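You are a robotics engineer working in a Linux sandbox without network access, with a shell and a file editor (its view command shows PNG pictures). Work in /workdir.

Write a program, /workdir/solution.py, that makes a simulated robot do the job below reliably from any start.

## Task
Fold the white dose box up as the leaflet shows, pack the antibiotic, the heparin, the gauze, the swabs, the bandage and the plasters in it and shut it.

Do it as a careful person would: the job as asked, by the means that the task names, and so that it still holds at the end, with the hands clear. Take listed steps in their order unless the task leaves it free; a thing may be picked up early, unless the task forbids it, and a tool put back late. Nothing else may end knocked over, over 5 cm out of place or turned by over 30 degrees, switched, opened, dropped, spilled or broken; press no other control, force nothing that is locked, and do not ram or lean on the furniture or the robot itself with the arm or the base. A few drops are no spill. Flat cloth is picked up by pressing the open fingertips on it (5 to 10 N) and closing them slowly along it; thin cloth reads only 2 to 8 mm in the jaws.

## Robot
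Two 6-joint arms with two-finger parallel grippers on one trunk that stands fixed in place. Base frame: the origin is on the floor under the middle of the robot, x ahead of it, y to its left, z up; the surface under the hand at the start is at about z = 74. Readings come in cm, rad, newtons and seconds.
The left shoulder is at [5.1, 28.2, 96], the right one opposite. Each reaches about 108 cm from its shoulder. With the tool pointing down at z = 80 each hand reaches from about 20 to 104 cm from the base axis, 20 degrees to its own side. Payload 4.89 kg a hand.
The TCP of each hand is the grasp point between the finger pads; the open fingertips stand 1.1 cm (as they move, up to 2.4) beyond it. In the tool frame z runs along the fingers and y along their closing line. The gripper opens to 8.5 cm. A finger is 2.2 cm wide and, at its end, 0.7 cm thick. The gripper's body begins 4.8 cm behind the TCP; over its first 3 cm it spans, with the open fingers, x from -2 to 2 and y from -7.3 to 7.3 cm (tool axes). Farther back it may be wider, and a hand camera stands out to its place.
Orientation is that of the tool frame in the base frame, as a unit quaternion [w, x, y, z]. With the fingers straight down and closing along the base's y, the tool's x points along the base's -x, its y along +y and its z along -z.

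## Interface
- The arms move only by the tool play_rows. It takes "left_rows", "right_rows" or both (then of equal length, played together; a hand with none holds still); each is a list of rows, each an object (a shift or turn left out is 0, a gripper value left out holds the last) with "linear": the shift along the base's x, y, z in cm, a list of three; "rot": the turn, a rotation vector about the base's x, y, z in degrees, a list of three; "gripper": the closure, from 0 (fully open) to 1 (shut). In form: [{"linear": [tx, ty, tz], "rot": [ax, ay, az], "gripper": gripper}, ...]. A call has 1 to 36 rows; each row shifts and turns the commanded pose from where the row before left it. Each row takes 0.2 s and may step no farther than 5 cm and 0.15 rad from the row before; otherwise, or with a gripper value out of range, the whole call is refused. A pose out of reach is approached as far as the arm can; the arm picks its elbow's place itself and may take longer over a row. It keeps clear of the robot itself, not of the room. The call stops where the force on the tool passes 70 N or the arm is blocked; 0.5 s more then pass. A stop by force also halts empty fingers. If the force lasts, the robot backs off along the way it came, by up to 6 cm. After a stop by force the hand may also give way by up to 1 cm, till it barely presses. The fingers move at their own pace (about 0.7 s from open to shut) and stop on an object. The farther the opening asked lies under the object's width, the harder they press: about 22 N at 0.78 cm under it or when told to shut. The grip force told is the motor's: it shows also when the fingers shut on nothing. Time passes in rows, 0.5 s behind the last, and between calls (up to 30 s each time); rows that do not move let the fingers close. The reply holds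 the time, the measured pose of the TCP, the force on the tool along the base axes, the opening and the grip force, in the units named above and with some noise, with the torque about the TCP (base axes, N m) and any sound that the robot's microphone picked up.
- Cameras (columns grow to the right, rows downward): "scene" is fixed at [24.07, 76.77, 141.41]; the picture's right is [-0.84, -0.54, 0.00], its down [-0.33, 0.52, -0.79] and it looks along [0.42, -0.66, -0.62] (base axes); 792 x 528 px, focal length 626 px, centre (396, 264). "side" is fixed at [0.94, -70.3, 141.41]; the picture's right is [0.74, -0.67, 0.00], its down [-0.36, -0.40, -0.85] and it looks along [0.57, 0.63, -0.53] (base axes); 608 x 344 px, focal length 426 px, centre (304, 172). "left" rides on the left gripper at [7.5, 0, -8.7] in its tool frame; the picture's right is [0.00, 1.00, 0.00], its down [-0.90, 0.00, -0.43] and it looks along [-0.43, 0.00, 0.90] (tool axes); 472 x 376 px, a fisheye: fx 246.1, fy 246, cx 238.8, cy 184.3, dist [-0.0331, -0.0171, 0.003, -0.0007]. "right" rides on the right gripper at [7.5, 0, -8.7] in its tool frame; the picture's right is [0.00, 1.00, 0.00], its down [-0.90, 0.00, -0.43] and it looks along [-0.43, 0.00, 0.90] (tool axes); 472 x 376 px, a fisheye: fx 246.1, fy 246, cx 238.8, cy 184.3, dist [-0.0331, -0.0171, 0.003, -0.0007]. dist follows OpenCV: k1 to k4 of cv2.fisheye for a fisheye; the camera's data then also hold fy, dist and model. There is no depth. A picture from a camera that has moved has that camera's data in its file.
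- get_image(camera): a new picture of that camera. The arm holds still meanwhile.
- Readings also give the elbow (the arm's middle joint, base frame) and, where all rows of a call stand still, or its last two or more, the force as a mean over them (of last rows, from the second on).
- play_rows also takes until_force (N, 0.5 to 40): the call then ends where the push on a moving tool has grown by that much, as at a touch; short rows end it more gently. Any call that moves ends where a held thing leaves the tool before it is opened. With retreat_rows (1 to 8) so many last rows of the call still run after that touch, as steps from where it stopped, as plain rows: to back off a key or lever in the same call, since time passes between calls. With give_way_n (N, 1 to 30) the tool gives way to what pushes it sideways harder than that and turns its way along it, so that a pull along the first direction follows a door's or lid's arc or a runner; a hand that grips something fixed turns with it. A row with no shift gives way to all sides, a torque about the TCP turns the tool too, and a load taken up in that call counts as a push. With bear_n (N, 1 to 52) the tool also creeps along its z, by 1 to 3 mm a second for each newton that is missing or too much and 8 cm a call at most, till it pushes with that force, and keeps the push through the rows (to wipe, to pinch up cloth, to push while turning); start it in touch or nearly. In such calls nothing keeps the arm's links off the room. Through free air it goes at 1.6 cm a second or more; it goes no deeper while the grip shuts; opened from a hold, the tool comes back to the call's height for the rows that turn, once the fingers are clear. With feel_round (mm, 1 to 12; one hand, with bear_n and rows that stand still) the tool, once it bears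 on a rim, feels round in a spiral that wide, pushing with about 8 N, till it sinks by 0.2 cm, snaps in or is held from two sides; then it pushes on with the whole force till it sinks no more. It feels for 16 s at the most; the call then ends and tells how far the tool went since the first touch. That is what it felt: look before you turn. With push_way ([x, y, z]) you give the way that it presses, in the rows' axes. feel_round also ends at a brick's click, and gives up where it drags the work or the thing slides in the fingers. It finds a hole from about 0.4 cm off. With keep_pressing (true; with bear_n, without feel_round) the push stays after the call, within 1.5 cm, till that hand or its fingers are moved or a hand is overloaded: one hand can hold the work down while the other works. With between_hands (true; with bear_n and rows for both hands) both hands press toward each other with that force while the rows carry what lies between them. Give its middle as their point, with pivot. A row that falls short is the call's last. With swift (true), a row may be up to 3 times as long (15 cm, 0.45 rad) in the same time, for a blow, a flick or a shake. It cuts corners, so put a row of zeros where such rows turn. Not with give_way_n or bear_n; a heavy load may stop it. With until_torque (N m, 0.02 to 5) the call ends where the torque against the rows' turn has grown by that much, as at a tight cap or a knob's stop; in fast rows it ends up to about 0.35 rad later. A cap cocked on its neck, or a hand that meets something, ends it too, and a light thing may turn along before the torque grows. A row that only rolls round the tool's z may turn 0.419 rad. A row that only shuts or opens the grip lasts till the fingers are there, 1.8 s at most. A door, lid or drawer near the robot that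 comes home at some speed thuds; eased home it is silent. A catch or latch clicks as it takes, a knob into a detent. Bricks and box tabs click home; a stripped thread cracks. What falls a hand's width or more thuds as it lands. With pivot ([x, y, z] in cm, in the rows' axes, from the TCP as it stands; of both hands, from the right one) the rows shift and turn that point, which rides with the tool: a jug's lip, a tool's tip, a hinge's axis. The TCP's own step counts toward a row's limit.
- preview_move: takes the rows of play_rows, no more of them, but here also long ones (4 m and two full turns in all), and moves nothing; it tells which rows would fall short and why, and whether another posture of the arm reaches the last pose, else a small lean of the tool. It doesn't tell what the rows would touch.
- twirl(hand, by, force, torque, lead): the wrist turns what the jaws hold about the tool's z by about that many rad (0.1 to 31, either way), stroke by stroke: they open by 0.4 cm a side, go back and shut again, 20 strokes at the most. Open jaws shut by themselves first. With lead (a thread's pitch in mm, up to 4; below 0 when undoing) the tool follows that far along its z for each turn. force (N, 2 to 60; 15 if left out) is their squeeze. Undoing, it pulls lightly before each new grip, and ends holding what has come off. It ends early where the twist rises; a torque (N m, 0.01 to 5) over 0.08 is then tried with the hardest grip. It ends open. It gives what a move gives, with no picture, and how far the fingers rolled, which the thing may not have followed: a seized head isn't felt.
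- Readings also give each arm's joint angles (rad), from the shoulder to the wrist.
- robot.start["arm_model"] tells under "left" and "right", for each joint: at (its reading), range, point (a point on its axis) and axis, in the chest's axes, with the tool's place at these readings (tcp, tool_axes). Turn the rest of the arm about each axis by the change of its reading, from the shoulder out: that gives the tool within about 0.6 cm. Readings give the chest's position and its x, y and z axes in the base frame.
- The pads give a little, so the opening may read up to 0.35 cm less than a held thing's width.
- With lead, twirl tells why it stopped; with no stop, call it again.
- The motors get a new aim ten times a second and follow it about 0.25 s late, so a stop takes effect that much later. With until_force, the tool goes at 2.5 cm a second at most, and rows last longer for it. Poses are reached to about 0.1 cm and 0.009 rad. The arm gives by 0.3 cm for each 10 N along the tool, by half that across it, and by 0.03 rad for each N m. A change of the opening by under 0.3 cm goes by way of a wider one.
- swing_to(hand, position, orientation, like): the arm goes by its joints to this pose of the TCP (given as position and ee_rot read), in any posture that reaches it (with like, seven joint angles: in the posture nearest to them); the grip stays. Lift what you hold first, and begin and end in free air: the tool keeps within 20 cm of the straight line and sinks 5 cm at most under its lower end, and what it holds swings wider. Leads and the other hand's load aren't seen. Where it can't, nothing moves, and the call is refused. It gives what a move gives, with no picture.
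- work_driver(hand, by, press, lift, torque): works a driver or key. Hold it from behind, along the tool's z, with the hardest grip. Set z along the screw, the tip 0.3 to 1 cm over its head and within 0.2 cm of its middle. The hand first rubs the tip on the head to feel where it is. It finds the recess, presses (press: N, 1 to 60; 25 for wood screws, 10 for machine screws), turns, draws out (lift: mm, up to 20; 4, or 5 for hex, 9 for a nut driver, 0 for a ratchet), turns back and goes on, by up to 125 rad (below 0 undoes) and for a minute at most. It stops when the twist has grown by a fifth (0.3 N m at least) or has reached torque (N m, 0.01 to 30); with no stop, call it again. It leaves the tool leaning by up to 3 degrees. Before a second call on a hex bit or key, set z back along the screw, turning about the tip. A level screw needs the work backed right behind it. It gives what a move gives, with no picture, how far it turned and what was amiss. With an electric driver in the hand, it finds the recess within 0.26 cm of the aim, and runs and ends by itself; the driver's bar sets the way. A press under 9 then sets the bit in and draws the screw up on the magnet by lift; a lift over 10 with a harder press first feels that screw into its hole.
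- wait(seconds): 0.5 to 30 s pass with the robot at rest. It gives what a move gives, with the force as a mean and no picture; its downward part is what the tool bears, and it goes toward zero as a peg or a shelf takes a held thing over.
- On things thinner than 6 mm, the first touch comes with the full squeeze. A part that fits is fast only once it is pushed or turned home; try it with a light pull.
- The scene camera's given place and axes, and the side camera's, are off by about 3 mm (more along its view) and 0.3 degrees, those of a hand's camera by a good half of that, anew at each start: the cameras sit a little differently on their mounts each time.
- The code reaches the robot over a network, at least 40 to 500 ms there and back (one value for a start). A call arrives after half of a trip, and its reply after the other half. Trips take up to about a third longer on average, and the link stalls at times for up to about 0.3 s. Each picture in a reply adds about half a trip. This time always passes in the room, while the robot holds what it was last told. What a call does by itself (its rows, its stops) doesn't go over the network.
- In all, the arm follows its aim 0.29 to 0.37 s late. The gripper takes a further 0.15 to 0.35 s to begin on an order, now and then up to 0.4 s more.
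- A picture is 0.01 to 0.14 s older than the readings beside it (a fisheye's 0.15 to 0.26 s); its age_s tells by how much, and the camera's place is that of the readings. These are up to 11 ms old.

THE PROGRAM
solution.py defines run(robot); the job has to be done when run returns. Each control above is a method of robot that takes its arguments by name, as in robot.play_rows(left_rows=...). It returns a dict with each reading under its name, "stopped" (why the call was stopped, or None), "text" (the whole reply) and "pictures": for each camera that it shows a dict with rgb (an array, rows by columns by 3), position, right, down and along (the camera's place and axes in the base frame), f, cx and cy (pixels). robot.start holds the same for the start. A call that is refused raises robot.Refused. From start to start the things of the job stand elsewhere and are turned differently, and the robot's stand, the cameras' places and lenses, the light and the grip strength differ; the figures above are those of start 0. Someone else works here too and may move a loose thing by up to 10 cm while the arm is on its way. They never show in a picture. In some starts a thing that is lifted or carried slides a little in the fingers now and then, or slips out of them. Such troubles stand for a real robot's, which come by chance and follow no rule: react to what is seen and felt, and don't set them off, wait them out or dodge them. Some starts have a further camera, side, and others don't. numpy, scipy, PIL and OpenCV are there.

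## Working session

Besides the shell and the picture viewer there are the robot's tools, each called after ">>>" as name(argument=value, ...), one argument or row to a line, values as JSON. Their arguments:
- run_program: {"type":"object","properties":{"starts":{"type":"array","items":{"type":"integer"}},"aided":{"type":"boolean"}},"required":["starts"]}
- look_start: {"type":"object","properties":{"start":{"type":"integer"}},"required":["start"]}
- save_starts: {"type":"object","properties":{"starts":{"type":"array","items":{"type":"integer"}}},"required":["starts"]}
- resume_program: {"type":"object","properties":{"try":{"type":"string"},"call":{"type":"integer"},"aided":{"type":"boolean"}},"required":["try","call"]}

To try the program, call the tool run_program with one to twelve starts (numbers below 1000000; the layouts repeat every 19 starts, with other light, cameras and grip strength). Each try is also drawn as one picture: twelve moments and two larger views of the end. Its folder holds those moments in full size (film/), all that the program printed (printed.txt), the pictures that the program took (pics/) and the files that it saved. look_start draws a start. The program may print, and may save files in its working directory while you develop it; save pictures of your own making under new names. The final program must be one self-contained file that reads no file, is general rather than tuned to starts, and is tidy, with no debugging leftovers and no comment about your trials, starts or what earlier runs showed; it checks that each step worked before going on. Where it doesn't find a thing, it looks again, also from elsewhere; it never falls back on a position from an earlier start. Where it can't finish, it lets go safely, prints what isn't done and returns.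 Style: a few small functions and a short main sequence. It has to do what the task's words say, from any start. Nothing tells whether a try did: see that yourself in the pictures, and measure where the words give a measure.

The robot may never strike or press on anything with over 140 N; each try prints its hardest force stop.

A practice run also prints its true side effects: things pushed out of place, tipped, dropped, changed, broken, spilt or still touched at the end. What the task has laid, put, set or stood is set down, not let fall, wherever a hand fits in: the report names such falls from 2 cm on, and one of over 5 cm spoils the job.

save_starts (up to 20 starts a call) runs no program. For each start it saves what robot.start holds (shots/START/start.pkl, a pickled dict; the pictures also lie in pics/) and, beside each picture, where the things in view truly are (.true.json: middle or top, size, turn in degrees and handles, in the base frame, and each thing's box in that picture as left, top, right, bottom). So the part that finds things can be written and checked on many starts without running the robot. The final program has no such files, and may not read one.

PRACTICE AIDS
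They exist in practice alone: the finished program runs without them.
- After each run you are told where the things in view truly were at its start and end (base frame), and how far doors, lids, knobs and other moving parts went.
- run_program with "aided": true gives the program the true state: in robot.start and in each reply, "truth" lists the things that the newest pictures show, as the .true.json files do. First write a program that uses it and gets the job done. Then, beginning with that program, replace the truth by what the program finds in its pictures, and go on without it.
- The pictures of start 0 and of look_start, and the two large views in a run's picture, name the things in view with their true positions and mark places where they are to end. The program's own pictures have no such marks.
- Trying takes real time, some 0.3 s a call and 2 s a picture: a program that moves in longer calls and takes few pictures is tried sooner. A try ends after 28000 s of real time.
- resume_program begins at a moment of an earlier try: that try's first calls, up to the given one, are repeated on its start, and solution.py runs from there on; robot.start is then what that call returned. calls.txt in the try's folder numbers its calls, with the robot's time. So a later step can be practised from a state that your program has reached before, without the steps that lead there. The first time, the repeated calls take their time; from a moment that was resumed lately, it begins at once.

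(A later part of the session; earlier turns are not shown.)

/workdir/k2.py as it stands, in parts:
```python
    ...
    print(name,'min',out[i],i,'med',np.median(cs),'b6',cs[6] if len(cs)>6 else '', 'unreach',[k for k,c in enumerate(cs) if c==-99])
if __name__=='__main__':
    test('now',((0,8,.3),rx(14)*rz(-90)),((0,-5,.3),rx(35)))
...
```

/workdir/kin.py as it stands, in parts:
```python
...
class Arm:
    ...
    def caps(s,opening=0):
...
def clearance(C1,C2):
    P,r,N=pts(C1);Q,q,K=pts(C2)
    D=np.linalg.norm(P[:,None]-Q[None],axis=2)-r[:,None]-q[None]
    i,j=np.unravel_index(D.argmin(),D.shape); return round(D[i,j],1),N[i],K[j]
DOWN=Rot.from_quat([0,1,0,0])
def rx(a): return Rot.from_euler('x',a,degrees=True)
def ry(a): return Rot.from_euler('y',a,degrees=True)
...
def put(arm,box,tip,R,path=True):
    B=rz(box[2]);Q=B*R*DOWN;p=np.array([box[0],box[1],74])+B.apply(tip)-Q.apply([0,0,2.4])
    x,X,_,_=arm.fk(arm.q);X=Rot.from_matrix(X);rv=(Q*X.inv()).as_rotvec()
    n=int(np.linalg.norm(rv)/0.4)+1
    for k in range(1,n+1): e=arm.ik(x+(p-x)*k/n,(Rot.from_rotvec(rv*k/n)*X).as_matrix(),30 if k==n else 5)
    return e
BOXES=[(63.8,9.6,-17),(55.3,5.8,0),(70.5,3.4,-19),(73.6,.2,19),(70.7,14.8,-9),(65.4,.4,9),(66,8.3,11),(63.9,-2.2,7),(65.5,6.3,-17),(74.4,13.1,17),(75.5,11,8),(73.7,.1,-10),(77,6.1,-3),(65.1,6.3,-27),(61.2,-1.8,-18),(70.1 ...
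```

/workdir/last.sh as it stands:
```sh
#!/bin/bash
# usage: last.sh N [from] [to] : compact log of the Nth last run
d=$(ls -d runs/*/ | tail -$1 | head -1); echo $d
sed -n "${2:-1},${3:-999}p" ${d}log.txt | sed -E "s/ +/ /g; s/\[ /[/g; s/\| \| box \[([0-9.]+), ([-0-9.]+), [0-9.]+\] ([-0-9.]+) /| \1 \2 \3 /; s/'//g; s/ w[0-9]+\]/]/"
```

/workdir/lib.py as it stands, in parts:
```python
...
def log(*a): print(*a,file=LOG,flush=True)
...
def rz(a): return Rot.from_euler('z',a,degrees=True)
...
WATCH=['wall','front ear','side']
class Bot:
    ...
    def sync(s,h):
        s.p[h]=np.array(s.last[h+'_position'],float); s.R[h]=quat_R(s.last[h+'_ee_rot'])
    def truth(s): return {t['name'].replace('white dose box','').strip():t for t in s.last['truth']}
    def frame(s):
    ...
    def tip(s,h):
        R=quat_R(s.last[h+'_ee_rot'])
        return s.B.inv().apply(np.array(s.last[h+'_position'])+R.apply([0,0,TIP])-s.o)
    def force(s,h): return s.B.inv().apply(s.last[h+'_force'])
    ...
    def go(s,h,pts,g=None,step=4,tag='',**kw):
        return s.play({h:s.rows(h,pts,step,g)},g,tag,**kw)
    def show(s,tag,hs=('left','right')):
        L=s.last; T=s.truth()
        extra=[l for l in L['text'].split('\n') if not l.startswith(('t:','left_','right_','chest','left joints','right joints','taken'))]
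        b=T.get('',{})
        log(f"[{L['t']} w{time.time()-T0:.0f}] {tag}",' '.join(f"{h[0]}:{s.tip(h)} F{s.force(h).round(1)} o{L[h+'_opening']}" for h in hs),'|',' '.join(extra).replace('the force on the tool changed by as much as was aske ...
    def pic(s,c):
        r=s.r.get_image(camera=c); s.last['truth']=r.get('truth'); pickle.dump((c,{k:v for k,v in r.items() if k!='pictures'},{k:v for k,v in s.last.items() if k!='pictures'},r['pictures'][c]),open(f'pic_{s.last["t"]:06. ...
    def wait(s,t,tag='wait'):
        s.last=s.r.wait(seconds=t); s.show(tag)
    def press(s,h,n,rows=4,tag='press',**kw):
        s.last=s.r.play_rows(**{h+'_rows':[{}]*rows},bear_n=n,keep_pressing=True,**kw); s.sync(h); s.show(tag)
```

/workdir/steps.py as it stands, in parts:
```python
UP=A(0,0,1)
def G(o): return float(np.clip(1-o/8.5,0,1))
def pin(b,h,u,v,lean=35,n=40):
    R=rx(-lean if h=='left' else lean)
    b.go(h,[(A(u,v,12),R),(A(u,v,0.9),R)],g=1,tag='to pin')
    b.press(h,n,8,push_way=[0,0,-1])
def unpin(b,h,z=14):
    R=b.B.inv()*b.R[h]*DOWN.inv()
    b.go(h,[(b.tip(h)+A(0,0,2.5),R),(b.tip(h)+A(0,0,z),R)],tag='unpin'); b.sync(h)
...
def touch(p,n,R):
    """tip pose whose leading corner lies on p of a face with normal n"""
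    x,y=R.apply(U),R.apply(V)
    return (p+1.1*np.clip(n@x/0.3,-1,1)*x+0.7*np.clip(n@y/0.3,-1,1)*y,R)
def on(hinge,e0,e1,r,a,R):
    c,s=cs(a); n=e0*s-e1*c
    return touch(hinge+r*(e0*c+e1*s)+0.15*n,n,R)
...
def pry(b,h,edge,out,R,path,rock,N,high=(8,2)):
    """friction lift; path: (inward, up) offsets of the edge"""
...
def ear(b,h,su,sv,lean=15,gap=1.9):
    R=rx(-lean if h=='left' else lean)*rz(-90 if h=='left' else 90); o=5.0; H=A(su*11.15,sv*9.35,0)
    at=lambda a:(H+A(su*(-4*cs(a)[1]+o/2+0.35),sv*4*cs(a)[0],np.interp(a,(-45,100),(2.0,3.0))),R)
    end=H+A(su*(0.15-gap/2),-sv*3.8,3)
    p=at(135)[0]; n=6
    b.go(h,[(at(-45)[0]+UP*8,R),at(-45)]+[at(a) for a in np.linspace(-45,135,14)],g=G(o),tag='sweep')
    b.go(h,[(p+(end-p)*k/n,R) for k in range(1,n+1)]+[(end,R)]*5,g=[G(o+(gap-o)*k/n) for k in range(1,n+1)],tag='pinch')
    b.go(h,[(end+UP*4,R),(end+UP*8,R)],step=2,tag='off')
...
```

```bash
cd /workdir
cat > k4.py <<'E'
from kin import *
U=np.array([1.,0,0])
def cs(a): return np.cos(np.radians(a)),np.sin(np.radians(a))
def frameR(z,x):
    M=np.stack([x,np.cross(z,x),z],1); return Rot.from_matrix(M)*DOWN.inv()
def wing(su,a,phi,gam,s=20,r=2.6):
    es=np.array([0,-cs(phi)[0],cs(phi)[1]]); n=np.array([0,cs(phi)[1],cs(phi)[0]])
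    d=su*cs(a)[0]*U+cs(a)[1]*n
    z=-(cs(gam)[0]*d+cs(gam)[1]*es); x=cs(gam)[1]*d-cs(gam)[0]*es
    return np.array([su*10.75,-9.65,0.15])+s*es+r*d,frameR(z,x)
def flap(a,phi,gam,u=-7.5,r=2.8,sx=1):
    es=np.array([0,-cs(phi)[0],cs(phi)[1]]); n=np.array([0,cs(phi)[1],cs(phi)[0]])
    d=cs(a)[0]*es+cs(a)[1]*n
    z=-(cs(gam)[0]*d-cs(gam)[1]*U); x=(cs(gam)[1]*d+cs(gam)[0]*U)*sx
    return np.array([u,-9.65,0.15])+23.6*es+r*d,frameR(z,x)
def path(name,P,pin=((0,0,.3),rx(-35)),boxes=BOXES,mx=72):
    out=[]
    for bx in boxes:
        bx=(min(bx[0],mx),bx[1],bx[2])
        a,b=Arm('left'),Arm('right'); put(a,bx,np.array(pin[0],float),pin[1]); Ca=a.caps(0)
        put(b,bx,np.array([0,-25,25.]),rx(20)); Q=[];E=[];C=[];Z=[]
        for p,R in P:
            E.append(put(b,bx,p,R)); Q.append(b.q.copy()); K=b.caps(0); C.append(clearance(Ca,K)[0]); Z.append(min(min(c[1][2],c[2][2])-c[3] for c in K)-74)
        Q=np.array(Q); out.append((max(E),min(C),np.abs(np.diff(Q,axis=0)).max(),np.abs(np.sin(Q[:,4])).min(),np.abs(Q[:,5]).max(),min(Z)))
    o=np.array(out); print(name,'unreach',list(np.nonzero(o[:,0]>.2)[0]),'clear %.1f jump %.2f sin5 %.2f q6 %.2f z %.1f'%(o[:,1].min(),o[:,2].max(),o[:,3].min(),o[:,4].max(),o[:,5].min()))
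if __name__=='__main__':
    A=np.arange(0,136,15)
    for su in(-1,1):
        for gam in(45,60,75): path(f'wing {su} g{gam}',[wing(su,a,45,gam) for a in A])
    A=np.arange(0,151,15)
    for gam in(45,60,75): path(f'flap g{gam}',[flap(a,45,gam) for a in A]); path(f'flap g{gam} low',[flap(a,45-a/6,gam) for a in A])
    path('flap radial',[flap(a,45-a/4.5,0,0,sx=-1) for a in A])
E
python k4.py | sed 's/np.int64//g'
```

```text
wing -1 g45 unreach [(1), (14)] clear 19.9 jump 0.72 sin5 0.55 q6 2.71 z 13.4
wing -1 g60 unreach [(1), (14)] clear 23.5 jump 0.41 sin5 0.61 q6 2.79 z 13.6
wing -1 g75 unreach [] clear 23.7 jump 0.34 sin5 0.68 q6 2.90 z 13.8
wing 1 g45 unreach [(3), (4), (5), (6), (7), (9), (10), (11), (12), (15), (16), (17), (18)] clear 10.1 jump 2.82 sin5 0.50 q6 2.75 z -15.4
wing 1 g60 unreach [(3), (5), (6), (7), (9), (10), (12), (15), (16), (17), (18)] clear 13.8 jump 2.83 sin5 0.43 q6 2.98 z -15.4
wing 1 g75 unreach [(0), (3), (4), (9), (10), (13), (18)] clear 16.8 jump 2.64 sin5 0.39 q6 3.05 z -15.2
flap g45 unreach [(1), (3), (4), (5), (6), (7), (9), (10), (11), (12), (14), (15), (16), (17), (18)] clear 5.5 jump 3.85 sin5 0.17 q6 3.05 z -4.0
flap g45 low unreach [(1), (3), (4), (5), (6), (7), (9), (10), (11), (12), (14), (15), (16), (17), (18)] clear 15.3 jump 0.55 sin5 0.17 q6 3.05 z -3.2
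flap g60 unreach [(0), (1), (2), (3), (4), (5), (6), (7), (8), (9), (10), (11), (12), (14), (15), (16), (17), (18)] clear 10.4 jump 2.74 sin5 0.17 q6 3.05 z -3.8
flap g60 low unreach [(0), (1), (2), (3), (4), (5), (6), (7), (8), (9), (10), (11), (12), (14), (15), (16), (17), (18)] clear 18.2 jump 0.53 sin5 0.17 q6 3.05 z -4.3
flap g75 unreach [(0), (1), (2), (3), (4), (5), (6), (7), (8), (9), (10), (11), (12), (13), (14), (15), (16), (17), (18)] clear 12.5 jump 1.14 sin5 0.17 q6 3.05 z -3.6
flap g75 low unreach [(0), (1), (2), (3), (4), (5), (6), (7), (8), (9), (10), (11), (12), (13), (14), (15), (16), (17), (18)] clear 21.0 jump 0.54 sin5 0.17 q6 3.05 z -7.5
flap radial unreach [] clear 5.6 jump 0.34 sin5 0.31 q6 1.35 z 2.6
```

```bash
cd /workdir && cat >> steps.py <<'E'
def crease(b,h,hinge,out,L,R0,rock,most,hold=3,N=16):
    R=Rot.from_rotvec(np.cross(rock,UP)*-28,degrees=True)*R0; hinge=hinge+UP*0.15
    path=[(L*(1-cs(a)[0]),L*cs(a)[1]+e) for a,e in [(3.5,.2),(7,.2),(10,.2)]+[(a,.5) for a in np.arange(14,47,4)]]
    for k in range(4):
        if pry(b,h,hinge+out*L-UP*0.15,out,R0,path,rock,N+2*k): break
        log('LOST'); b.go(h,[(b.tip(h)+UP*3+out,R)]); b.sync(h); b.frame()
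    else: raise Exception
    r=L-1.3
    P=[(hinge+out*(L*cs(a)[0]+1.1)+UP*(r-z),R) for a,z in((62,.3),(72,.2),(81,.1),(90,0))]
    P+=[on(hinge,out,UP,r,a,R) for a in np.linspace(100,most,9)]
    b.go(h,P,step=1.5,tag='over'); b.wait(hold)
    b.go(h,P[:3:-3]+[(hinge+out*4+UP*r,R),(hinge+out*4+UP*9,R)],tag='released'); b.sync(h)
E
cat > exp.py <<'E'
WATCH[:]=['back','lid']
def run(robot):
    b=Bot(robot)
    b.go('right',[(A(0,-18,14),rx(15))],tag='away')
    pin(b,'left',0,0,n=45); b.frame()
    ear(b,'right',-1,-1); ear(b,'right',1,-1)
    b.go('right',[(A(14,-30,12),rx(15))],tag='away')
    unpin(b,'left',10); b.go('left',[(A(0,-10,14),rx(-35))]); pin(b,'left',0,-26,n=50); b.frame()
    crease(b,'right',A(10.75,-26,0),U,4.55,rz(0),-V,125); b.frame()
    b.go('right',[(A(10,-36,10),rx(28)),(A(-10,-36,10),rx(28))])
    crease(b,'right',A(-10.75,-26,0),-U,4.55,rz(0),-V,125); b.frame()
    unpin(b,'left',3); pin(b,'left',0,-19,n=50)
    b.go('right',[(A(-14,-38,10),rz(45))])
    crease(b,'right',A(0,-33.25,0),-V,4.75,rz(90),-U,155)
    b.pic('scene')
E
cat lib.py steps.py exp.py > solution.py; tail -2 runs/037_start6/calls.txt
```

```text
59 159.2 s play_rows
60 159.3 s get_image
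```

>>> resume_program(
  try="037_start6",
  call=60,
  aided=true,
)

```text
start 6: the program ran to its end; ended at 266 s after 41 calls; force stops 1, the hardest at 70 N; side effects: dose box lid is still touched; picture: runs/038_start6/film.png
truly, at the start (base frame, cm): white dose box middle [66.0, 8.3, 74.1], turned -169.0 degrees; antibiotic middle [78.4, 40.9, 75.1], turned 67.0 degrees; white dose box inside top [66.1, 8.1, 74.3], turned -169.0 degrees; heparin middle [85.5, 51.2, 75.0], turned -3.0 degrees; gauze middle [62.2, 40.7, 75.0], turned 143.0 degrees; swabs middle [57.5, -30.9, 75.1], turned -11.0 degrees; bandage middle [86.9, -30.9, 75.2], turned 95.0 degrees; plasters middle [64.2, -43.0, 74.9], turned -99.0 degrees; white dose box lid middle [70.7, -15.4, 74.1], turned to 0.0 degrees (shut 90.0, open 0.0); white dose box right lid wing middle [58.2, -18.2, 74.1], turned to 0.0 degrees (shut 90.0, open 0.0); white dose box lid flap middle [72.9, -26.6, 74.1], turned to 0.0 degrees (shut 90.0, open 0.0); white dose box back wall middle [68.4, -3.8, 74.1], turned to -0.0 degrees (shut 90.0, open 0.0); white dose box right back ear middle [54.8, -6.4, 74.1], turned to 0.0 degrees (shut 90.0, open 0.0); white dose box right front ear middle [50.1, 17.6, 74.1], turned to -0.0 degrees (shut 90.0, open 0.0); white dose box inner wall middle [62.5, 26.2, 74.1], turned to -0.0 degrees (shut 90.0, open 0.0); white dose box wall top middle [63.1, 23.3, 74.1], turned to -0.0 degrees (shut 90.0, open 0.0)
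truly, at the end (base frame, cm): white dose box middle [67.2, 8.9, 74.2], turned -169.0 degrees; antibiotic middle [78.4, 40.9, 75.1], turned 67.0 degrees; white dose box inside top [67.2, 8.7, 74.3], turned -169.0 degrees; heparin middle [85.5, 51.2, 75.0], turned -3.0 degrees; gauze middle [62.2, 40.7, 75.0], turned 143.0 degrees; swabs middle [57.5, -30.9, 75.1], turned -11.0 degrees; bandage middle [86.9, -30.9, 75.2], turned 95.0 degrees; plasters middle [64.2, -43.0, 74.9], turned -99.0 degrees; white dose box back wall middle [69.6, -3.2, 74.1], turned to -0.2 degrees (shut 90.0, open 0.0); white dose box lid middle [71.8, -14.8, 74.1], turned to 0.2 degrees (shut 90.0, open 0.0); white dose box lid flap middle [73.6, -23.8, 76.4], turned to 88.4 degrees (shut 90.0, open 0.0); white dose box left back ear middle [77.0, 1.2, 76.7], turned to 87.9 degrees (shut 90.0, open 0.0); white dose box right back ear middle [60.9, -1.9, 76.8], turned to 89.3 degrees (shut 90.0, open 0.0); white dose box left lid wing middle [83.1, -13.0, 76.1], turned to 71.1 degrees (shut 90.0, open 0.0); white dose box right lid wing middle [60.6, -17.4, 76.1], turned to 66.8 degrees (shut 90.0, open 0.0); white dose box left side middle [78.1, 11.0, 76.8], turned to 91.3 degrees (shut 90.0, open 0.0)
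truly, parts that move: white dose box lid turns from 90 (shut) to 0 (open) degrees: 0 at the start, 0 to 0.2 on the way, 0.2 at the end; white dose box right lid wing turns from 90 (shut) to 0 (open) degrees: 0 at the start, 0 to 118.2 on the way, 66.8 at the end; white dose box lid flap turns from 90 (shut) to 0 (open) degrees: 0 at the start, 0 to 154.5 on the way, 88.4 at the end; white dose box back wall turns from 90 (shut) to 0 (open) degrees: -0 at the start, -0.5 to 0.5 on the way, -0.2 at the end; white dose box right back ear turns from 90 (shut) to 0 (open) degrees: 0 at the start, -0.6 to 163.3 on the way, 89.3 at the end; white dose box right front ear turns from 90 (shut) to 0 (open) degrees: -0 at the start, -0 to 90 on the way, 89.6 at the end; white dose box inner wall turns from 90 (shut) to 0 (open) degrees: -0 at the start, -0 to 123.6 on the way, 85.3 at the end; white dose box wall top turns from 90 (shut) to 0 (open) degrees: -0 at the start, -0 to 95.1 on the way, 95 at the end
```

```bash
cd /workdir && ./last.sh 1 | cut -c1-220 | grep -v -e beside -e '] down' -e 'to pin' -e unpin
```

```text
runs/038_start6/
[160.6] away r:[0.06 -18.04 14.04] F[-0.4 -0.2 0.2] o0.02 | 66.9 8.8 -169.0 0 {}
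[166.6] press l:[0.09 0.22 1.48] F[-5.2 -1.3 42.3] o0.0 r:[-0.04 -18.04 14.11] F[-0.1 0.2 0.9] o0.02 | stops so far: 1, the hardest at 70 N | box [66.9, 8.9, 74.2] -169.0 0 {}
[172.8] sweep r:[-11.26 -6.47 3.26] F[-0.5 -0.2 0.4] o5.04 | stops so far: 1, the hardest at 70 N | box [66.9, 8.9, 74.2] -169.0 0 {rbe: 149.9}
[175.7] pinch r:[-10.48 -5.48 3.25] F[0.1 0.5 0.1] o1.93 | stops so far: 1, the hardest at 70 N | box [66.9, 8.9, 74.2] -169.0 0 {rbe: 163.3}
[177.1] off r:[-10.39 -5.44 11.35] F[0.5 -0.1 0.6] o1.92 | stops so far: 1, the hardest at 70 N | box [66.9, 8.9, 74.2] -169.0 0 {rbe: 89.5}
[182.3] sweep r:[11.08 -6.45 3.39] F[0. 0. -0.2] o5.05 | stops so far: 1, the hardest at 70 N | box [66.9, 8.9, 74.2] -169.0 0 {lbe: 146.7}
[185.2] pinch r:[10.33 -5.55 3.38] F[2.9 -3.1 0.4] o1.93 | stops so far: 1, the hardest at 70 N | box [66.9, 8.9, 74.2] -169.0 0 {lbe: 160.5}
[186.7] off r:[10.25 -5.56 11.24] F[-0.7 -0.6 -1.4] o1.89 | stops so far: 1, the hardest at 70 N | box [66.9, 8.9, 74.2] -169.0 0 {lbe: 88.1, rbe: 89.4}
[189.7] away r:[13.96 -29.89 12.32] F[1. 0.1 -0.2] o1.89 | stops so far: 1, the hardest at 70 N | box [66.9, 8.9, 74.2] -169.0 0 {lbe: 88.0, rbe: 89.4}
[192.2] l:[0.14 -10.07 13.99] F[-0.7 0. 0.9] o0.0 | stops so far: 1, the hardest at 70 N | box [66.9, 8.9, 74.2] -169.0 0 {lbe: 88.0, rbe: 89.4}
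[196.6] press l:[0.15 -25.88 0.39] F[-11.4 8. 50.5] o0.0 r:[13.94 -29.83 12.41] F[0.1 -1. 0.4] o1.89 | stops so far: 1, the hardest at 70 N | box [66.9, 8.9, 74.2] -169.0 0 {lbe: 88.0, rbe: 89.4}
[203.4] edge r:[16.3 -26.61 0.04] F[16.8 1.1 3.2] o0.0 | stops so far: 1, the hardest at 70 N | box [66.9, 8.9, 74.2] -169.0 0 {lbe: 88.0, rbe: 89.4}
[207.6] pry r:[14.69 -26.63 3.58] F[12. 1.2 7. ] o0.0 | stops so far: 1, the hardest at 70 N | box [66.9, 8.9, 74.2] -169.0 0 {llw: 51.0, lbe: 88.0, rbe: 89.4}
[210.8] over r:[10.09 -25.54 2.84] F[4.8 -2.5 0.3] o0.0 | stops so far: 1, the hardest at 70 N | box [66.9, 8.8, 74.2] -169.0 0 {llw: 125.3, lbe: 88.0, rbe: 89.4}
[214.4] wait l:[0.22 -25.91 0.39] F[-8.3 6.6 49.7] o0.0 r:[10.08 -25.53 2.84] F[5.2 -1.8 1.1] o0.0 | stops so far: 1, the hardest at 70 N | box [66.9, 8.8, 74.2] -169.0 0 {llw: 125.6, lbe: 88.0, rbe: 89.4}
[216.3] released r:[14.48 -25.97 8.84] F[0.4 1.2 -0.6] o0.0 | stops so far: 1, the hardest at 70 N | box [66.9, 8.8, 74.2] -169.0 0 {llw: 71.1, lbe: 88.0, rbe: 89.4}
[218.8] r:[-9.97 -35.89 9.77] F[-0.1 0.7 0.5] o0.0 | stops so far: 1, the hardest at 70 N | box [66.9, 8.8, 74.2] -169.0 0 {llw: 71.1, lbe: 88.0, rbe: 89.4}
[225.2] edge r:[-16.27 -26.56 0.02] F[-16.1 -1.5 10.7] o0.0 | stops so far: 1, the hardest at 70 N | box [66.9, 8.8, 74.2] -169.0 0 {llw: 71.1, lbe: 88.0, rbe: 89.3}
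[229.4] pry r:[-14.7 -26.53 3.29] F[-13.9 0.6 7. ] o0.0 | stops so far: 1, the hardest at 70 N | box [67.1, 8.8, 74.2] -169.0 0 {rlw: 46.9, llw: 71.1, lbe: 88.0, rbe: 89.3}
[232.7] over r:[-10.14 -25.63 3.15] F[-4.2 -2.6 2.2] o0.0 | stops so far: 1, the hardest at 70 N | box [67.1, 8.8, 74.2] -169.0 0 {rlw: 118.0, llw: 71.1, lbe: 88.0, rbe: 89.3}
[236.3] wait l:[0.47 -25.88 0.39] F[-1. 2.4 48.6] o0.0 r:[-10.13 -25.62 3.15] F[-3.2 -2.9 2.1] o0.0 | stops so far: 1, the hardest at 70 N | box [67.1, 8.8, 74.2] -169.0 0 {rlw: 118.2, llw: 71.1, lbe: 88.0, rbe: 89.3}
[238.3] released r:[-14.73 -25.99 9.26] F[0.4 0.5 0.1] o0.0 | stops so far: 1, the hardest at 70 N | box [67.1, 8.8, 74.2] -169.0 0 {rlw: 66.8, llw: 71.1, lbe: 88.0, rbe: 89.3}
[243.6] press l:[-0. -18.93 0.37] F[-11.4 5.3 50.7] o0.0 r:[-14.96 -26. 9.24] F[0.2 -0.1 0.1] o0.0 | stops so far: 1, the hardest at 70 N | box [67.1, 8.8, 74.1] -169.0 0 {rlw: 66.8, lbe: 88.0, rbe: 89.3, llw: 71.1}
[245.6] r:[-14.07 -38.05 10. ] F[-0.7 0.6 0.4] o0.0 | stops so far: 1, the hardest at 70 N | box [67.2, 8.8, 74.2] -169.0 0 {lbe: 88.0, rbe: 89.3, llw: 71.1, rlw: 66.8}
[252.3] edge r:[-0.57 -38.82 0.02] F[-1.2 -16. 5.1] o0.0 | stops so far: 1, the hardest at 70 N | box [67.2, 8.8, 74.2] -169.0 0 {lbe: 88.0, rbe: 89.3, llw: 71.1, rlw: 66.8}
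[256.6] pry r:[-0.57 -37.22 3.58] F[1.4 -12.1 8. ] o0.0 | stops so far: 1, the hardest at 70 N | box [67.2, 8.8, 74.2] -169.0 0 {lf: 51.3, lbe: 87.9, rbe: 89.3, llw: 71.1, rlw: 66.8}
[259.8] over r:[0.56 -31.06 1.99] F[0.3 -3.1 2. ] o0.0 | stops so far: 1, the hardest at 70 N | box [67.2, 8.9, 74.2] -169.0 0 {lf: 154.1, lbe: 87.9, rbe: 89.3, rlw: 66.8, llw: 71.1}
[263.4] wait l:[0.14 -18.9 0.38] F[-8.9 6. 51.2] o0.0 r:[0.56 -31.04 1.98] F[0.2 -3.6 2.6] o0.0 | stops so far: 1, the hardest at 70 N | box [67.2, 8.9, 74.2] -169.0 0 {lf: 154.5, lbe: 87.9, rbe: 89.3, rlw: 66.8, llw: 71
[265.4] released r:[0.01 -36.96 8.92] F[0.7 -1.2 0.3] o0.0 | stops so far: 1, the hardest at 70 N | box [67.2, 8.9, 74.2] -169.0 0 {lf: 88.4, lbe: 87.9, rbe: 89.3, llw: 71.1, rlw: 66.8}
```

```bash
cd /workdir
cat >> steps.py <<'E'
def E(t): return A(0,-cs(t)[0],cs(t)[1])
def lidpt(bw,ld,L): return A(0,-9.65,0.15)+5.3*E(bw)+L*E(bw+ld)
def onlid(bw,ld,L,lean,u=0):
    R=rx(lean); n=E(bw+ld-90)
    return touch(lidpt(bw,ld,L)+U*u+0.15*n,n,R)
def lift_lid(b,af=88,top=48):
    h='right'
    def held(f,L=2.4): return (lidpt(f,0,18.3)+L*E(f+af),rx(90-f-af))
    b.go(h,[held(0,10),held(0)],g=G(3.5),step=3,tag='straddle')
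    b.go(h,[held(0)]*3,g=1,tag='grip')
    b.go(h,[held(f) for f in np.linspace(0,top,13)],step=2,tag='lift')
    b.go(h,[held(f) for f in np.linspace(top,top*0.53,5)],step=2,tag='lower')
    b.go(h,[held(top*0.53)]*4+[held(top*0.53,8)],g=G(4),step=2,tag='let go'); b.sync(h)
E
cat > exp.py <<'E'
WATCH[:]=['back wall','lid','side']
def run(robot):
    b=Bot(robot); h='right'
    unpin(b,'left',14); R=rx(-8)*rz(-90)
    b.go('left',[(A(0,0,14),R),(A(0,9.5,12),R),(A(0,9.55,6.3),R)],tag='to top'); b.press('left',15,8,push_way=[0,0,-1]); b.frame()
    lift_lid(b)
    b.go(h,[(A(0,-35,18),rx(10)),(A(0,-37,10),rx(50)),(lidpt(20,0,15.5)+E(-70)*1.5-V*4,rx(65))],g=1,tag='behind')
    b.go(h,[onlid(f,0,np.interp(f,(20,90),(16.5,13)),np.interp(f,(20,90),(65,55))) for f in np.linspace(20,91,14)],step=2,tag='up90'); b.wait(3)
    b.go(h,[onlid(f,0,13,55) for f in np.linspace(90,40,6)],step=3,tag='rest')
    b.pic('scene')
    b.go(h,[onlid(f,0,13,55) for f in np.linspace(40,90,6)],step=3,tag='up90')
    b.go(h,[onlid(90,l,12,np.interp(l,(0,60),(55,40))) for l in np.linspace(0,45,7)],step=2,tag='45')
    for l in(55,62,68,74,80):
        r=b.go(h,[onlid(90,l,12,40)]*2,step=2,tag=str(l))
        if np.linalg.norm(b.force(h))>15: break
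    b.pic('scene'); b.pic('right')
E
cat lib.py steps.py exp.py > solution.py; tail -1 runs/038_start6/calls.txt
sed -i "s/('t:','left_','right_','chest',/('t:','stops so','left_','right_','chest',/" lib.py;  cat lib.py steps.py exp.py > solution.py
```

```text
101 265.5 s get_image
```

>>> resume_program(
  try="038_start6",
  call=101,
  aided=true,
)

```text
start 6: the program ran to its end; ended at 312 s after 22 calls; force stops 1, the hardest at 70 N; side effects: dose box roll is still touched; picture: runs/039_start6/film.png
truly, at the start (base frame, cm): white dose box middle [66.0, 8.3, 74.1], turned -169.0 degrees; antibiotic middle [78.4, 40.9, 75.1], turned 67.0 degrees; white dose box inside top [66.1, 8.1, 74.3], turned -169.0 degrees; heparin middle [85.5, 51.2, 75.0], turned -3.0 degrees; gauze middle [62.2, 40.7, 75.0], turned 143.0 degrees; swabs middle [57.5, -30.9, 75.1], turned -11.0 degrees; bandage middle [86.9, -30.9, 75.2], turned 95.0 degrees; plasters middle [64.2, -43.0, 74.9], turned -99.0 degrees; white dose box lid middle [70.7, -15.4, 74.1], turned to 0.0 degrees (shut 90.0, open 0.0); white dose box right lid wing middle [58.2, -18.2, 74.1], turned to 0.0 degrees (shut 90.0, open 0.0); white dose box lid flap middle [72.9, -26.6, 74.1], turned to 0.0 degrees (shut 90.0, open 0.0); white dose box back wall middle [68.4, -3.8, 74.1], turned to -0.0 degrees (shut 90.0, open 0.0); white dose box right back ear middle [54.8, -6.4, 74.1], turned to 0.0 degrees (shut 90.0, open 0.0); white dose box right front ear middle [50.1, 17.6, 74.1], turned to -0.0 degrees (shut 90.0, open 0.0); white dose box inner wall middle [62.5, 26.2, 74.1], turned to -0.0 degrees (shut 90.0, open 0.0); white dose box wall top middle [63.1, 23.3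, 74.1], turned to -0.0 degrees (shut 90.0, open 0.0)
truly, at the end (base frame, cm): white dose box middle [67.4, 8.9, 74.1], turned -169.0 degrees; antibiotic middle [78.4, 40.9, 75.1], turned 67.0 degrees; white dose box inside top [67.4, 8.7, 74.3], turned -169.0 degrees; heparin middle [85.5, 51.2, 75.0], turned -3.0 degrees; gauze middle [62.2, 40.7, 75.0], turned 143.0 degrees; swabs middle [57.5, -30.9, 75.1], turned -11.0 degrees; bandage middle [86.9, -30.9, 75.2], turned 95.0 degrees; plasters middle [64.2, -43.0, 74.9], turned -99.0 degrees; white dose box wall top middle [65.5, 18.0, 79.4], turned to 92.9 degrees (shut 90.0, open 0.0); white dose box front wall middle [65.4, 18.4, 76.8], turned to 89.5 degrees (shut 90.0, open 0.0); white dose box inner wall middle [65.6, 17.7, 76.8], turned to 86.3 degrees (shut 90.0, open 0.0); white dose box right front ear middle [57.4, 16.4, 76.8], turned to 89.6 degrees (shut 90.0, open 0.0); white dose box right side middle [56.4, 6.7, 76.8], turned to 89.6 degrees (shut 90.0, open 0.0); white dose box left side middle [78.2, 11.1, 76.8], turned to 91.2 degrees (shut 90.0, open 0.0); white dose box right back ear middle [61.1, -1.9, 76.8], turned to 89.3 degrees (shut 90.0, open 0.0); white dose box left back ear middle [77.2, 1.3, 76.7], turned to 87.9 degrees (shut 90.0, open 0.0)
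truly, parts that move: white dose box lid turns from 90 (shut) to 0 (open) degrees: 0 at the start, -3 to 14.8 on the way, -2.8 at the end; white dose box right lid wing turns from 90 (shut) to 0 (open) degrees: 0 at the start, 0 to 118.2 on the way, 66.8 at the end; white dose box lid flap turns from 90 (shut) to 0 (open) degrees: 0 at the start, 0 to 154.5 on the way, 88.4 at the end; white dose box back wall turns from 90 (shut) to 0 (open) degrees: -0 at the start, -0.5 to -0 on the way, -0 at the end; white dose box right back ear turns from 90 (shut) to 0 (open) degrees: 0 at the start, -0.6 to 163.3 on the way, 89.3 at the end; white dose box right front ear turns from 90 (shut) to 0 (open) degrees: -0 at the start, -0 to 89.7 on the way, 89.6 at the end; white dose box inner wall turns from 90 (shut) to 0 (open) degrees: -0 at the start, -0 to 99.7 on the way, 86.3 at the end; white dose box wall top turns from 90 (shut) to 0 (open) degrees: -0 at the start, -0 to 95.1 on the way, 92.9 at the end
```

```bash
cd /workdir && ./last.sh 1 | cut -c1-220 | grep -v -e beside -e '] down' -e 'to pin' -e unpin
```

```text
runs/039_start6/
[271.0] to top l:[0.12 9.4 6.21] F[-0.3 -0.1 0.8] o0.0 | 67.2 8.9 -169.0 0 {lf: 88.3, ls: 91.3, rs: 89.7}
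[273.3] press l:[0.14 9.4 5.55] F[-3.8 1.5 15.2] o0.0 r:[-0.09 -37.06 8.82] F[-0.8 0.3 -0.6] o0.0 | 67.2 8.9 -169.0 0 {lf: 88.3, ls: 91.3, rs: 89.7}
[277.7] straddle r:[-0.12 -33.22 2.68] F[0.2 -0.1 0. ] o3.45 | 67.2 8.9 -169.0 0 {lf: 88.3, rlw: 66.8, llw: 71.1}
[279.6] grip r:[-0.15 -33.3 2.78] F[0.3 -3.6 -0.3] o0.28 | 67.2 8.9 -169.0 0 {lf: 88.6, rlw: 66.8, llw: 71.1}
[282.8] lift r:[0.02 -23.68 19.32] F[0.2 -1.5 0. ] o0.28 | 67.3 8.9 -169.0 0 {lf: 85.4, lid: 14.8, rlw: 66.8, llw: 71.1}
[285.4] lower r:[0.2 -30.06 12.63] F[-0.1 1.5 -0.7] o0.34 | 67.3 8.9 -169.0 0 {lf: 87.4, lid: 4.7, rlw: 66.8, llw: 71.1}
[288.1] let go r:[0. -27.86 17.69] F[0.4 0.2 0. ] o4.0 | 67.3 8.9 -169.0 0 {ls: 91.3, rs: 89.7, lf: 87.6, lid: -3.0}
[291.1] behind r:[0.06 -33.68 5.97] F[-1. 1. -0.6] o0.01 | 67.3 8.9 -169.0 0 {lf: 87.6, lid: -3.0, ls: 91.3, rs: 89.7}
[295.3] up90 r:[0.06 -9.82 17.88] F[-0.1 0.7 0.7] o0.01 | 67.3 8.9 -169.0 0 {ls: 91.3, rs: 89.7}
[298.9] wait l:[0.24 9.32 5.56] F[-1.3 -0. 14.8] o0.0 r:[0.08 -9.87 17.89] F[0.2 0.2 0.2] o0.01 | 67.3 8.9 -169.0 0 {ls: 91.3, rs: 89.7}
[301.7] rest r:[0. -24.08 11.21] F[0.4 -0.1 0.7] o0.01 | 67.3 8.9 -169.0 0 {lf: 88.4, lid: -2.8, rlw: 66.8, llw: 71.1}
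[304.7] up90 r:[0.06 -10.05 17.79] F[0.8 -0.6 0. ] o0.01 | 67.3 8.9 -169.0 0 {ls: 91.3, rs: 89.7}
[306.7] 45 r:[-0.03 -1.17 14.01] F[-0.4 -0.2 -0.2] o0.01 | 67.4 8.9 -169.0 0 {ls: 91.3, rs: 89.7}
[307.9] 55 r:[-0.03 0.45 12.59] F[0. 0. 0.4] o0.01 | 67.4 8.9 -169.0 0 {ls: 91.2, rs: 89.7}
[309.0] 62 r:[0.06 1.38 11.5 ] F[0. 0.2 -0.2] o0.01 | 67.4 8.9 -169.0 0 {rs: 89.7, ls: 91.2}
[310.0] 68 r:[-0.04 2.07 10.54] F[0.1 0.1 -0.3] o0.01 | 67.4 8.9 -169.0 0 {rs: 89.6, ls: 91.2}
[311.1] 74 r:[-0.08 2.51 9.36] F[0.1 -0.7 0.6] o0.01 | 67.4 8.9 -169.0 0 {rs: 89.6, ls: 91.2}
[312.1] 80 r:[-0.09 2.84 8.12] F[0.3 -0.6 0.7] o0.01 | 67.4 8.9 -169.0 0 {rs: 89.6, ls: 91.2}
```

```bash
cd /workdir && grep -e lift -e lower -e 'let go' runs/039_start6/log.txt | cut -c1-250; ls runs/039_start6/film
```

```text
[282.8 w205] lift r:[  0.02 -23.68  19.32] F[ 0.2 -1.5  0. ] o0.28 |  | box [67.3, 8.9, 74.2] -169.0 0 {'lf': 85.4, 'lid': 14.8, 'rlw': 66.8, 'llw': 71.1}
[285.4 w210] lower r:[  0.2  -30.06  12.63] F[-0.1  1.5 -0.7] o0.34 |  | box [67.3, 8.9, 74.2] -169.0 0 {'lf': 87.4, 'lid': 4.7, 'rlw': 66.8, 'llw': 71.1}
[288.1 w214] let go r:[  0.   -27.86  17.69] F[0.4 0.2 0. ] o4.0 |  | box [67.3, 8.9, 74.1] -169.0 0 {'ls': 91.3, 'rs': 89.7, 'lf': 87.6, 'lid': -3.0}
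00_159s.png
01_173s.png
02_192s.png
03_203s.png
04_214s.png
05_229s.png
06_257s.png
07_266s.png
08_280s.png
09_295s.png
10_312s.png
11_312s.png
```

View /workdir/runs/039_start6/film.png

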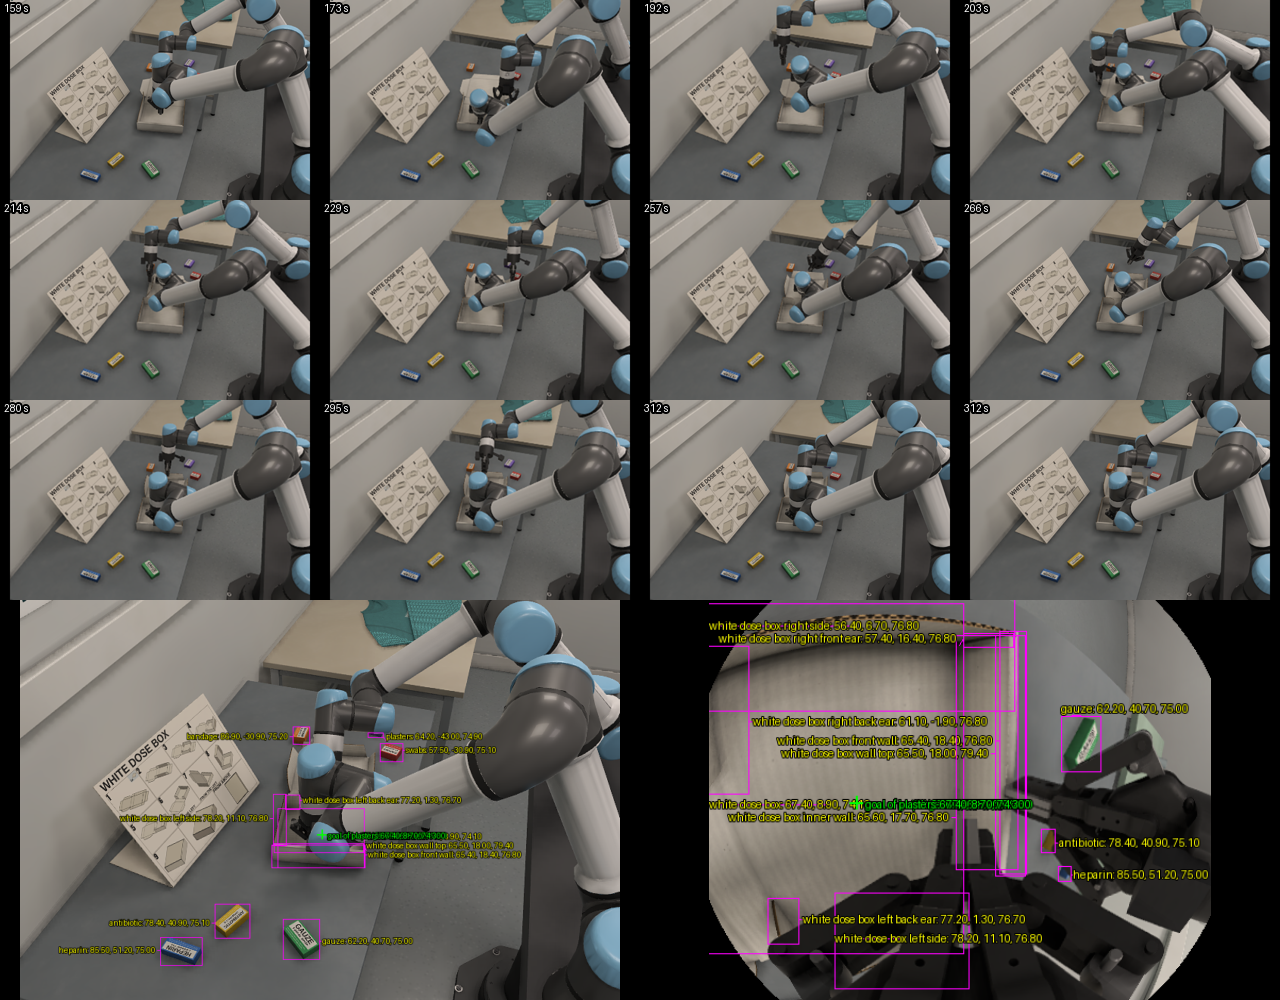

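```bash
cd /workdir
cat > k5.py <<'E'
from k4 import *
F=np.arange(0,96,12)
for gam in(40,50,60):
  for nm,pin in(('top',((0,9.5,5.6),rx(-8)*rz(-90))),('top+3',((4,9.5,5.6),rx(-15)*rz(-90))),('floor',((2,2,.3),rx(-25)))):
    path(f'lift g{gam} {nm}',[wing(-1,67,f,gam,16) for f in F],pin)
E
python k5.py | sed 's/np.int64//g'
```

```text
lift g40 top unreach [(14)] clear 2.0 jump 0.59 sin5 0.71 q6 2.61 z 1.8
lift g40 top+3 unreach [(14)] clear 6.8 jump 0.59 sin5 0.71 q6 2.61 z 1.8
lift g40 floor unreach [(14)] clear 3.4 jump 0.59 sin5 0.71 q6 2.61 z 1.8
lift g50 top unreach [(14)] clear 2.7 jump 0.59 sin5 0.59 q6 2.51 z 1.4
lift g50 top+3 unreach [(14)] clear 7.6 jump 0.59 sin5 0.59 q6 2.51 z 1.4
lift g50 floor unreach [(14)] clear 5.1 jump 0.59 sin5 0.59 q6 2.51 z 1.4
lift g60 top unreach [(14)] clear 4.5 jump 0.60 sin5 0.46 q6 2.42 z 1.5
lift g60 top+3 unreach [(14)] clear 9.1 jump 0.60 sin5 0.46 q6 2.42 z 1.5
lift g60 floor unreach [(14)] clear 5.1 jump 0.60 sin5 0.46 q6 2.42 z 1.5
```

```bash
cd /workdir && cat >> steps.py <<'E'
def frameR(z,x):
    return Rot.from_matrix(np.stack([x,np.cross(z,x),z],1))*DOWN.inv()
def wingpose(su,a,phi,gam=50,s=15,r=2.0,back=0):
    es=E(phi); d=su*cs(a)[0]*U+cs(a)[1]*E(phi+90)
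    z=-(cs(gam)[0]*d+cs(gam)[1]*es); x=cs(gam)[1]*d-cs(gam)[0]*es
    return A(su*10.75,-9.65,0.15)+s*es+r*d-z*back,frameR(z,x)
def lift_lid(b,a=68):
    h='right'; W=lambda f,back=0: wingpose(-1,a,f,back=back)
    p,R=W(0)
    b.go(h,[(A(-12,-34,12),rx(15)),(p+A(-3,-3,7),R),W(0)],g=G(3),step=3,tag='straddle')
    b.go(h,[W(0)]*3,g=1,tag='grip')
    b.go(h,[W(f) for f in np.linspace(0,93,22)],step=2,tag='lift'); b.wait(2)
    b.go(h,[W(f) for f in np.linspace(93,45,9)],step=2,tag='lower')
    b.go(h,[W(45)]*4+[(W(45)[0]+A(-3,3,5),W(45)[1]),(W(45)[0]+A(-4,0,12),W(45)[1])],g=G(4),step=2,tag='let go'); b.sync(h)
E
python - <<'E'
s=open('lib.py').read()
s=s.replace("        b=T.get('',{})\n","        b=T.get('',{})\n        if 'lid' in T and 'back wall' not in T:\n            q=s.B.inv().apply(np.array(T['lid']['pivot'])-s.o); T['back wall']={'now':round(float(np.degrees(np.arctan2(q[2]-0.15,-9.65-q[1]))))}\n")
open('lib.py','w').write(s)
E
cat > exp.py <<'E'
WATCH[:]=['back wall','lid','side']
def run(robot):
    b=Bot(robot); h='right'
    unpin(b,'left',14); R=rx(-8)*rz(-90)
    b.go('left',[(A(4,0,14),R),(A(4,9.5,12),R),(A(4,9.55,6.3),R)],tag='to top'); b.press('left',15,8,push_way=[0,0,-1]); b.frame()
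    lift_lid(b)
    b.pic('scene')
    b.go(h,[(A(-6,-38,27),rx(10)),(A(0,-40,12),rx(50)),(onlid(25,0,15,62)[0]-V*4,rx(62))],g=1,tag='behind')
    b.go(h,[onlid(f,0,np.interp(f,(25,70),(15,12)),np.interp(f,(25,90),(62,55))) for f in np.linspace(25,91,14)],step=2,tag='up90')
    assert b.truth()['lid']['centre'][2]>84
    b.go(h,[onlid(90,l,12,np.interp(l,(0,60),(55,40))) for l in np.linspace(0,45,7)],step=2,tag='45')
    for l in(55,62,68,74,80):
        r=b.go(h,[onlid(90,l,12,40)]*2,step=2,tag=str(l))
        if np.linalg.norm(b.force(h))>15: break
    b.pic('scene'); b.pic('right')
E
cat lib.py steps.py exp.py > solution.py
```

```text
(no output)
```

>>> resume_program(
  try="038_start6",
  call=101,
  aided=true,
)

```text
start 6: the program ran to its end; ended at 307 s after 16 calls; force stops 0; side effects: dose box roll is still touched; dose box lid is still touched; dose box flap is still touched; picture: runs/040_start6/film.png
truly, at the start (base frame, cm): white dose box middle [66.0, 8.3, 74.1], turned -169.0 degrees; antibiotic middle [78.4, 40.9, 75.1], turned 67.0 degrees; white dose box inside top [66.1, 8.1, 74.3], turned -169.0 degrees; heparin middle [85.5, 51.2, 75.0], turned -3.0 degrees; gauze middle [62.2, 40.7, 75.0], turned 143.0 degrees; swabs middle [57.5, -30.9, 75.1], turned -11.0 degrees; bandage middle [86.9, -30.9, 75.2], turned 95.0 degrees; plasters middle [64.2, -43.0, 74.9], turned -99.0 degrees; white dose box lid middle [70.7, -15.4, 74.1], turned to 0.0 degrees (shut 90.0, open 0.0); white dose box right lid wing middle [58.2, -18.2, 74.1], turned to 0.0 degrees (shut 90.0, open 0.0); white dose box lid flap middle [72.9, -26.6, 74.1], turned to 0.0 degrees (shut 90.0, open 0.0); white dose box back wall middle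 [68.4, -3.8, 74.1], turned to -0.0 degrees (shut 90.0, open 0.0); white dose box right back ear middle [54.8, -6.4, 74.1], turned to 0.0 degrees (shut 90.0, open 0.0); white dose box right front ear middle [50.1, 17.6, 74.1], turned to -0.0 degrees (shut 90.0, open 0.0); white dose box inner wall middle [62.5, 26.2, 74.1], turned to -0.0 degrees (shut 90.0, open 0.0); white dose box wall top middle [63.1, 23.3, 74.1], turned to -0.0 degrees (shut 90.0, open 0.0)
truly, at the end (base frame, cm): white dose box middle [67.2, 10.3, 74.1], turned -170.0 degrees; antibiotic middle [78.4, 40.9, 75.1], turned 67.0 degrees; white dose box inside top [67.3, 10.1, 74.3], turned -170.0 degrees; heparin middle [85.5, 51.2, 75.0], turned -3.0 degrees; gauze middle [62.2, 40.7, 75.0], turned 143.0 degrees; swabs middle [57.5, -30.9, 75.1], turned -11.0 degrees; bandage middle [86.9, -30.9, 75.2], turned 95.0 degrees; plasters middle [64.2, -43.0, 74.9], turned -99.0 degrees; white dose box lid middle [67.8, 7.0, 86.2], turned to 40.8 degrees (shut 90.0, open 0.0); white dose box wall top middle [65.7, 19.4, 79.5], turned to 88.3 degrees (shut 90.0, open 0.0); white dose box front wall middle [65.6, 19.8, 76.8], turned to 90.5 degrees (shut 90.0, open 0.0); white dose box lid flap middle [66.5, 14.4, 91.3], turned to 96.7 degrees (shut 90.0, open 0.0); white dose box right lid wing middle [56.1, 6.6, 85.2], turned to 62.9 degrees (shut 90.0, open 0.0); white dose box left side middle [78.3, 12.2, 76.8], turned to 89.1 degrees (shut 90.0, open 0.0); white dose box left lid wing middle [79.0, 10.5, 85.2], turned to 62.8 degrees (shut 90.0, open 0.0); white dose box back wall middle [68.9, 0.8, 76.8], turned to 91.5 degrees (shut 90.0, open 0.0)
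truly, parts that move: white dose box lid turns from 90 (shut) to 0 (open) degrees: 0 at the start, -0.7 to 40.8 on the way, 40.8 at the end; white dose box right lid wing turns from 90 (shut) to 0 (open) degrees: 0 at the start, 0 to 67.9 on the way, 62.9 at the end; white dose box lid flap turns from 90 (shut) to 0 (open) degrees: 0 at the start, 0 to 96.7 on the way, 96.7 at the end; white dose box back wall turns from 90 (shut) to 0 (open) degrees: -0 at the start, -0.2 to 91.5 on the way, 91.5 at the end; white dose box right back ear turns from 90 (shut) to 0 (open) degrees: 0 at the start, 0 to 89.5 on the way, 89.4 at the end; white dose box right front ear turns from 90 (shut) to 0 (open) degrees: -0 at the start, -0 to -0 on the way, -0 at the end; white dose box inner wall turns from 90 (shut) to 0 (open) degrees: -0 at the start, -0 to -0 on the way, -0 at the end; white dose box wall top turns from 90 (shut) to 0 (open) degrees: -0 at the start, -0 to 93.2 on the way, 88.3 at the end
```

```bash
cd /workdir && ./last.sh 1 | cut -c1-220 | grep -v -e beside -e '] down' -e 'to pin' -e unpin
```

```text
runs/040_start6/
[271.0] to top l:[4.07 9.47 6.11] F[-0.2 -0.2 0.8] o0.0 | 67.2 8.9 -169.0 0 {lf: 88.4, ls: 91.3, rlw: 66.8, rs: 89.7, llw: 71.1, bw: -1}
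[273.3] press l:[4.12 9.44 5.55] F[-4.3 1.6 14.9] o0.0 r:[-0.07 -37.05 8.83] F[-1.1 -0.4 0.4] o0.0 | 67.2 8.9 -169.0 0 {lf: 88.3, ls: 91.3, rlw: 66.8, rs: 89.7, llw: 71.1, bw: 1}
[280.1] straddle r:[-11.61 -24.75 2.07] F[-0.6 -0.3 -0.7] o3.01 | 67.2 8.9 -169.0 0 {rlw: 66.8, ls: 91.3, lf: 88.3, rs: 89.7, bw: 1}
[282.0] grip r:[-11.59 -24.74 2.12] F[1.8 1.5 1.6] o0.27 | 67.2 8.9 -169.0 0 {rlw: 67.5, ls: 91.3, lf: 88.3, rs: 89.7, bw: -1}
[287.1] lift r:[-11.58 -6.98 15.11] F[-1.7 -2. 4. ] o0.36 | 67.2 9.0 -169.0 0 {rlw: 67.4, lid: 6.5, ls: 91.3, lf: 88.3, rs: 89.7, bw: 89}
[289.6] wait l:[4.24 9.49 5.54] F[1.5 2.1 16.1] o0.0 r:[-11.58 -6.96 15.11] F[-0.9 -1.6 3.1] o0.36 | 67.2 9.0 -169.0 0 {rlw: 67.4, lid: 6.2, ls: 91.3, lf: 88.3, rs: 89.7, bw: 89}
[292.1] lower r:[-11.43 -18.98 12.16] F[-0.1 0.3 -0.6] o0.28 | 67.3 8.9 -169.0 0 {rlw: 67.9, lid: 4.3, ls: 91.3, lf: 88.3, rs: 89.7, bw: 42}
[295.7] let go r:[-15.5 -19.04 24.15] F[-0.3 0.2 0.7] o3.98 | 67.3 8.9 -169.0 0 {ls: 91.3, rlw: 66.9, rs: 89.7, lf: 88.3, bw: 31.7}
[300.1] behind r:[0.15 -32.45 7.99] F[0.2 -0.1 0.8] o0.0 | 67.3 8.9 -169.0 0 {lf: 88.3, lid: -0.7, ls: 91.3, llw: 71.1, rlw: 66.8, rs: 89.7, bw: 31}
[303.7] up90 r:[-0.03 -9.95 16.88] F[-0.5 -1.8 -0.3] o0.0 | 67.3 8.9 -169.0 0 {lid: 5.8, lf: 88.3, rlw: 66.8, llw: 71.0, ls: 91.3, bw: 86.2}
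[305.7] 45 r:[-0.11 -1.91 14.48] F[-5. -18.1 9.8] o0.0 | 67.2 9.0 -169.0 1 {lid: 39.4, lf: 83.5, rlw: 66.8, llw: 71.0, ls: 91.2, bw: 90.7}
[307.0] 55 r:[0.1 -0.64 13.94] F[-9.4 -25.2 25.5] o0.0 | 67.2 10.3 -170.0 0 {lid: 40.7, lf: 96.7, rlw: 63.7, ls: 89.1, llw: 63.6, bw: 91.4}
```

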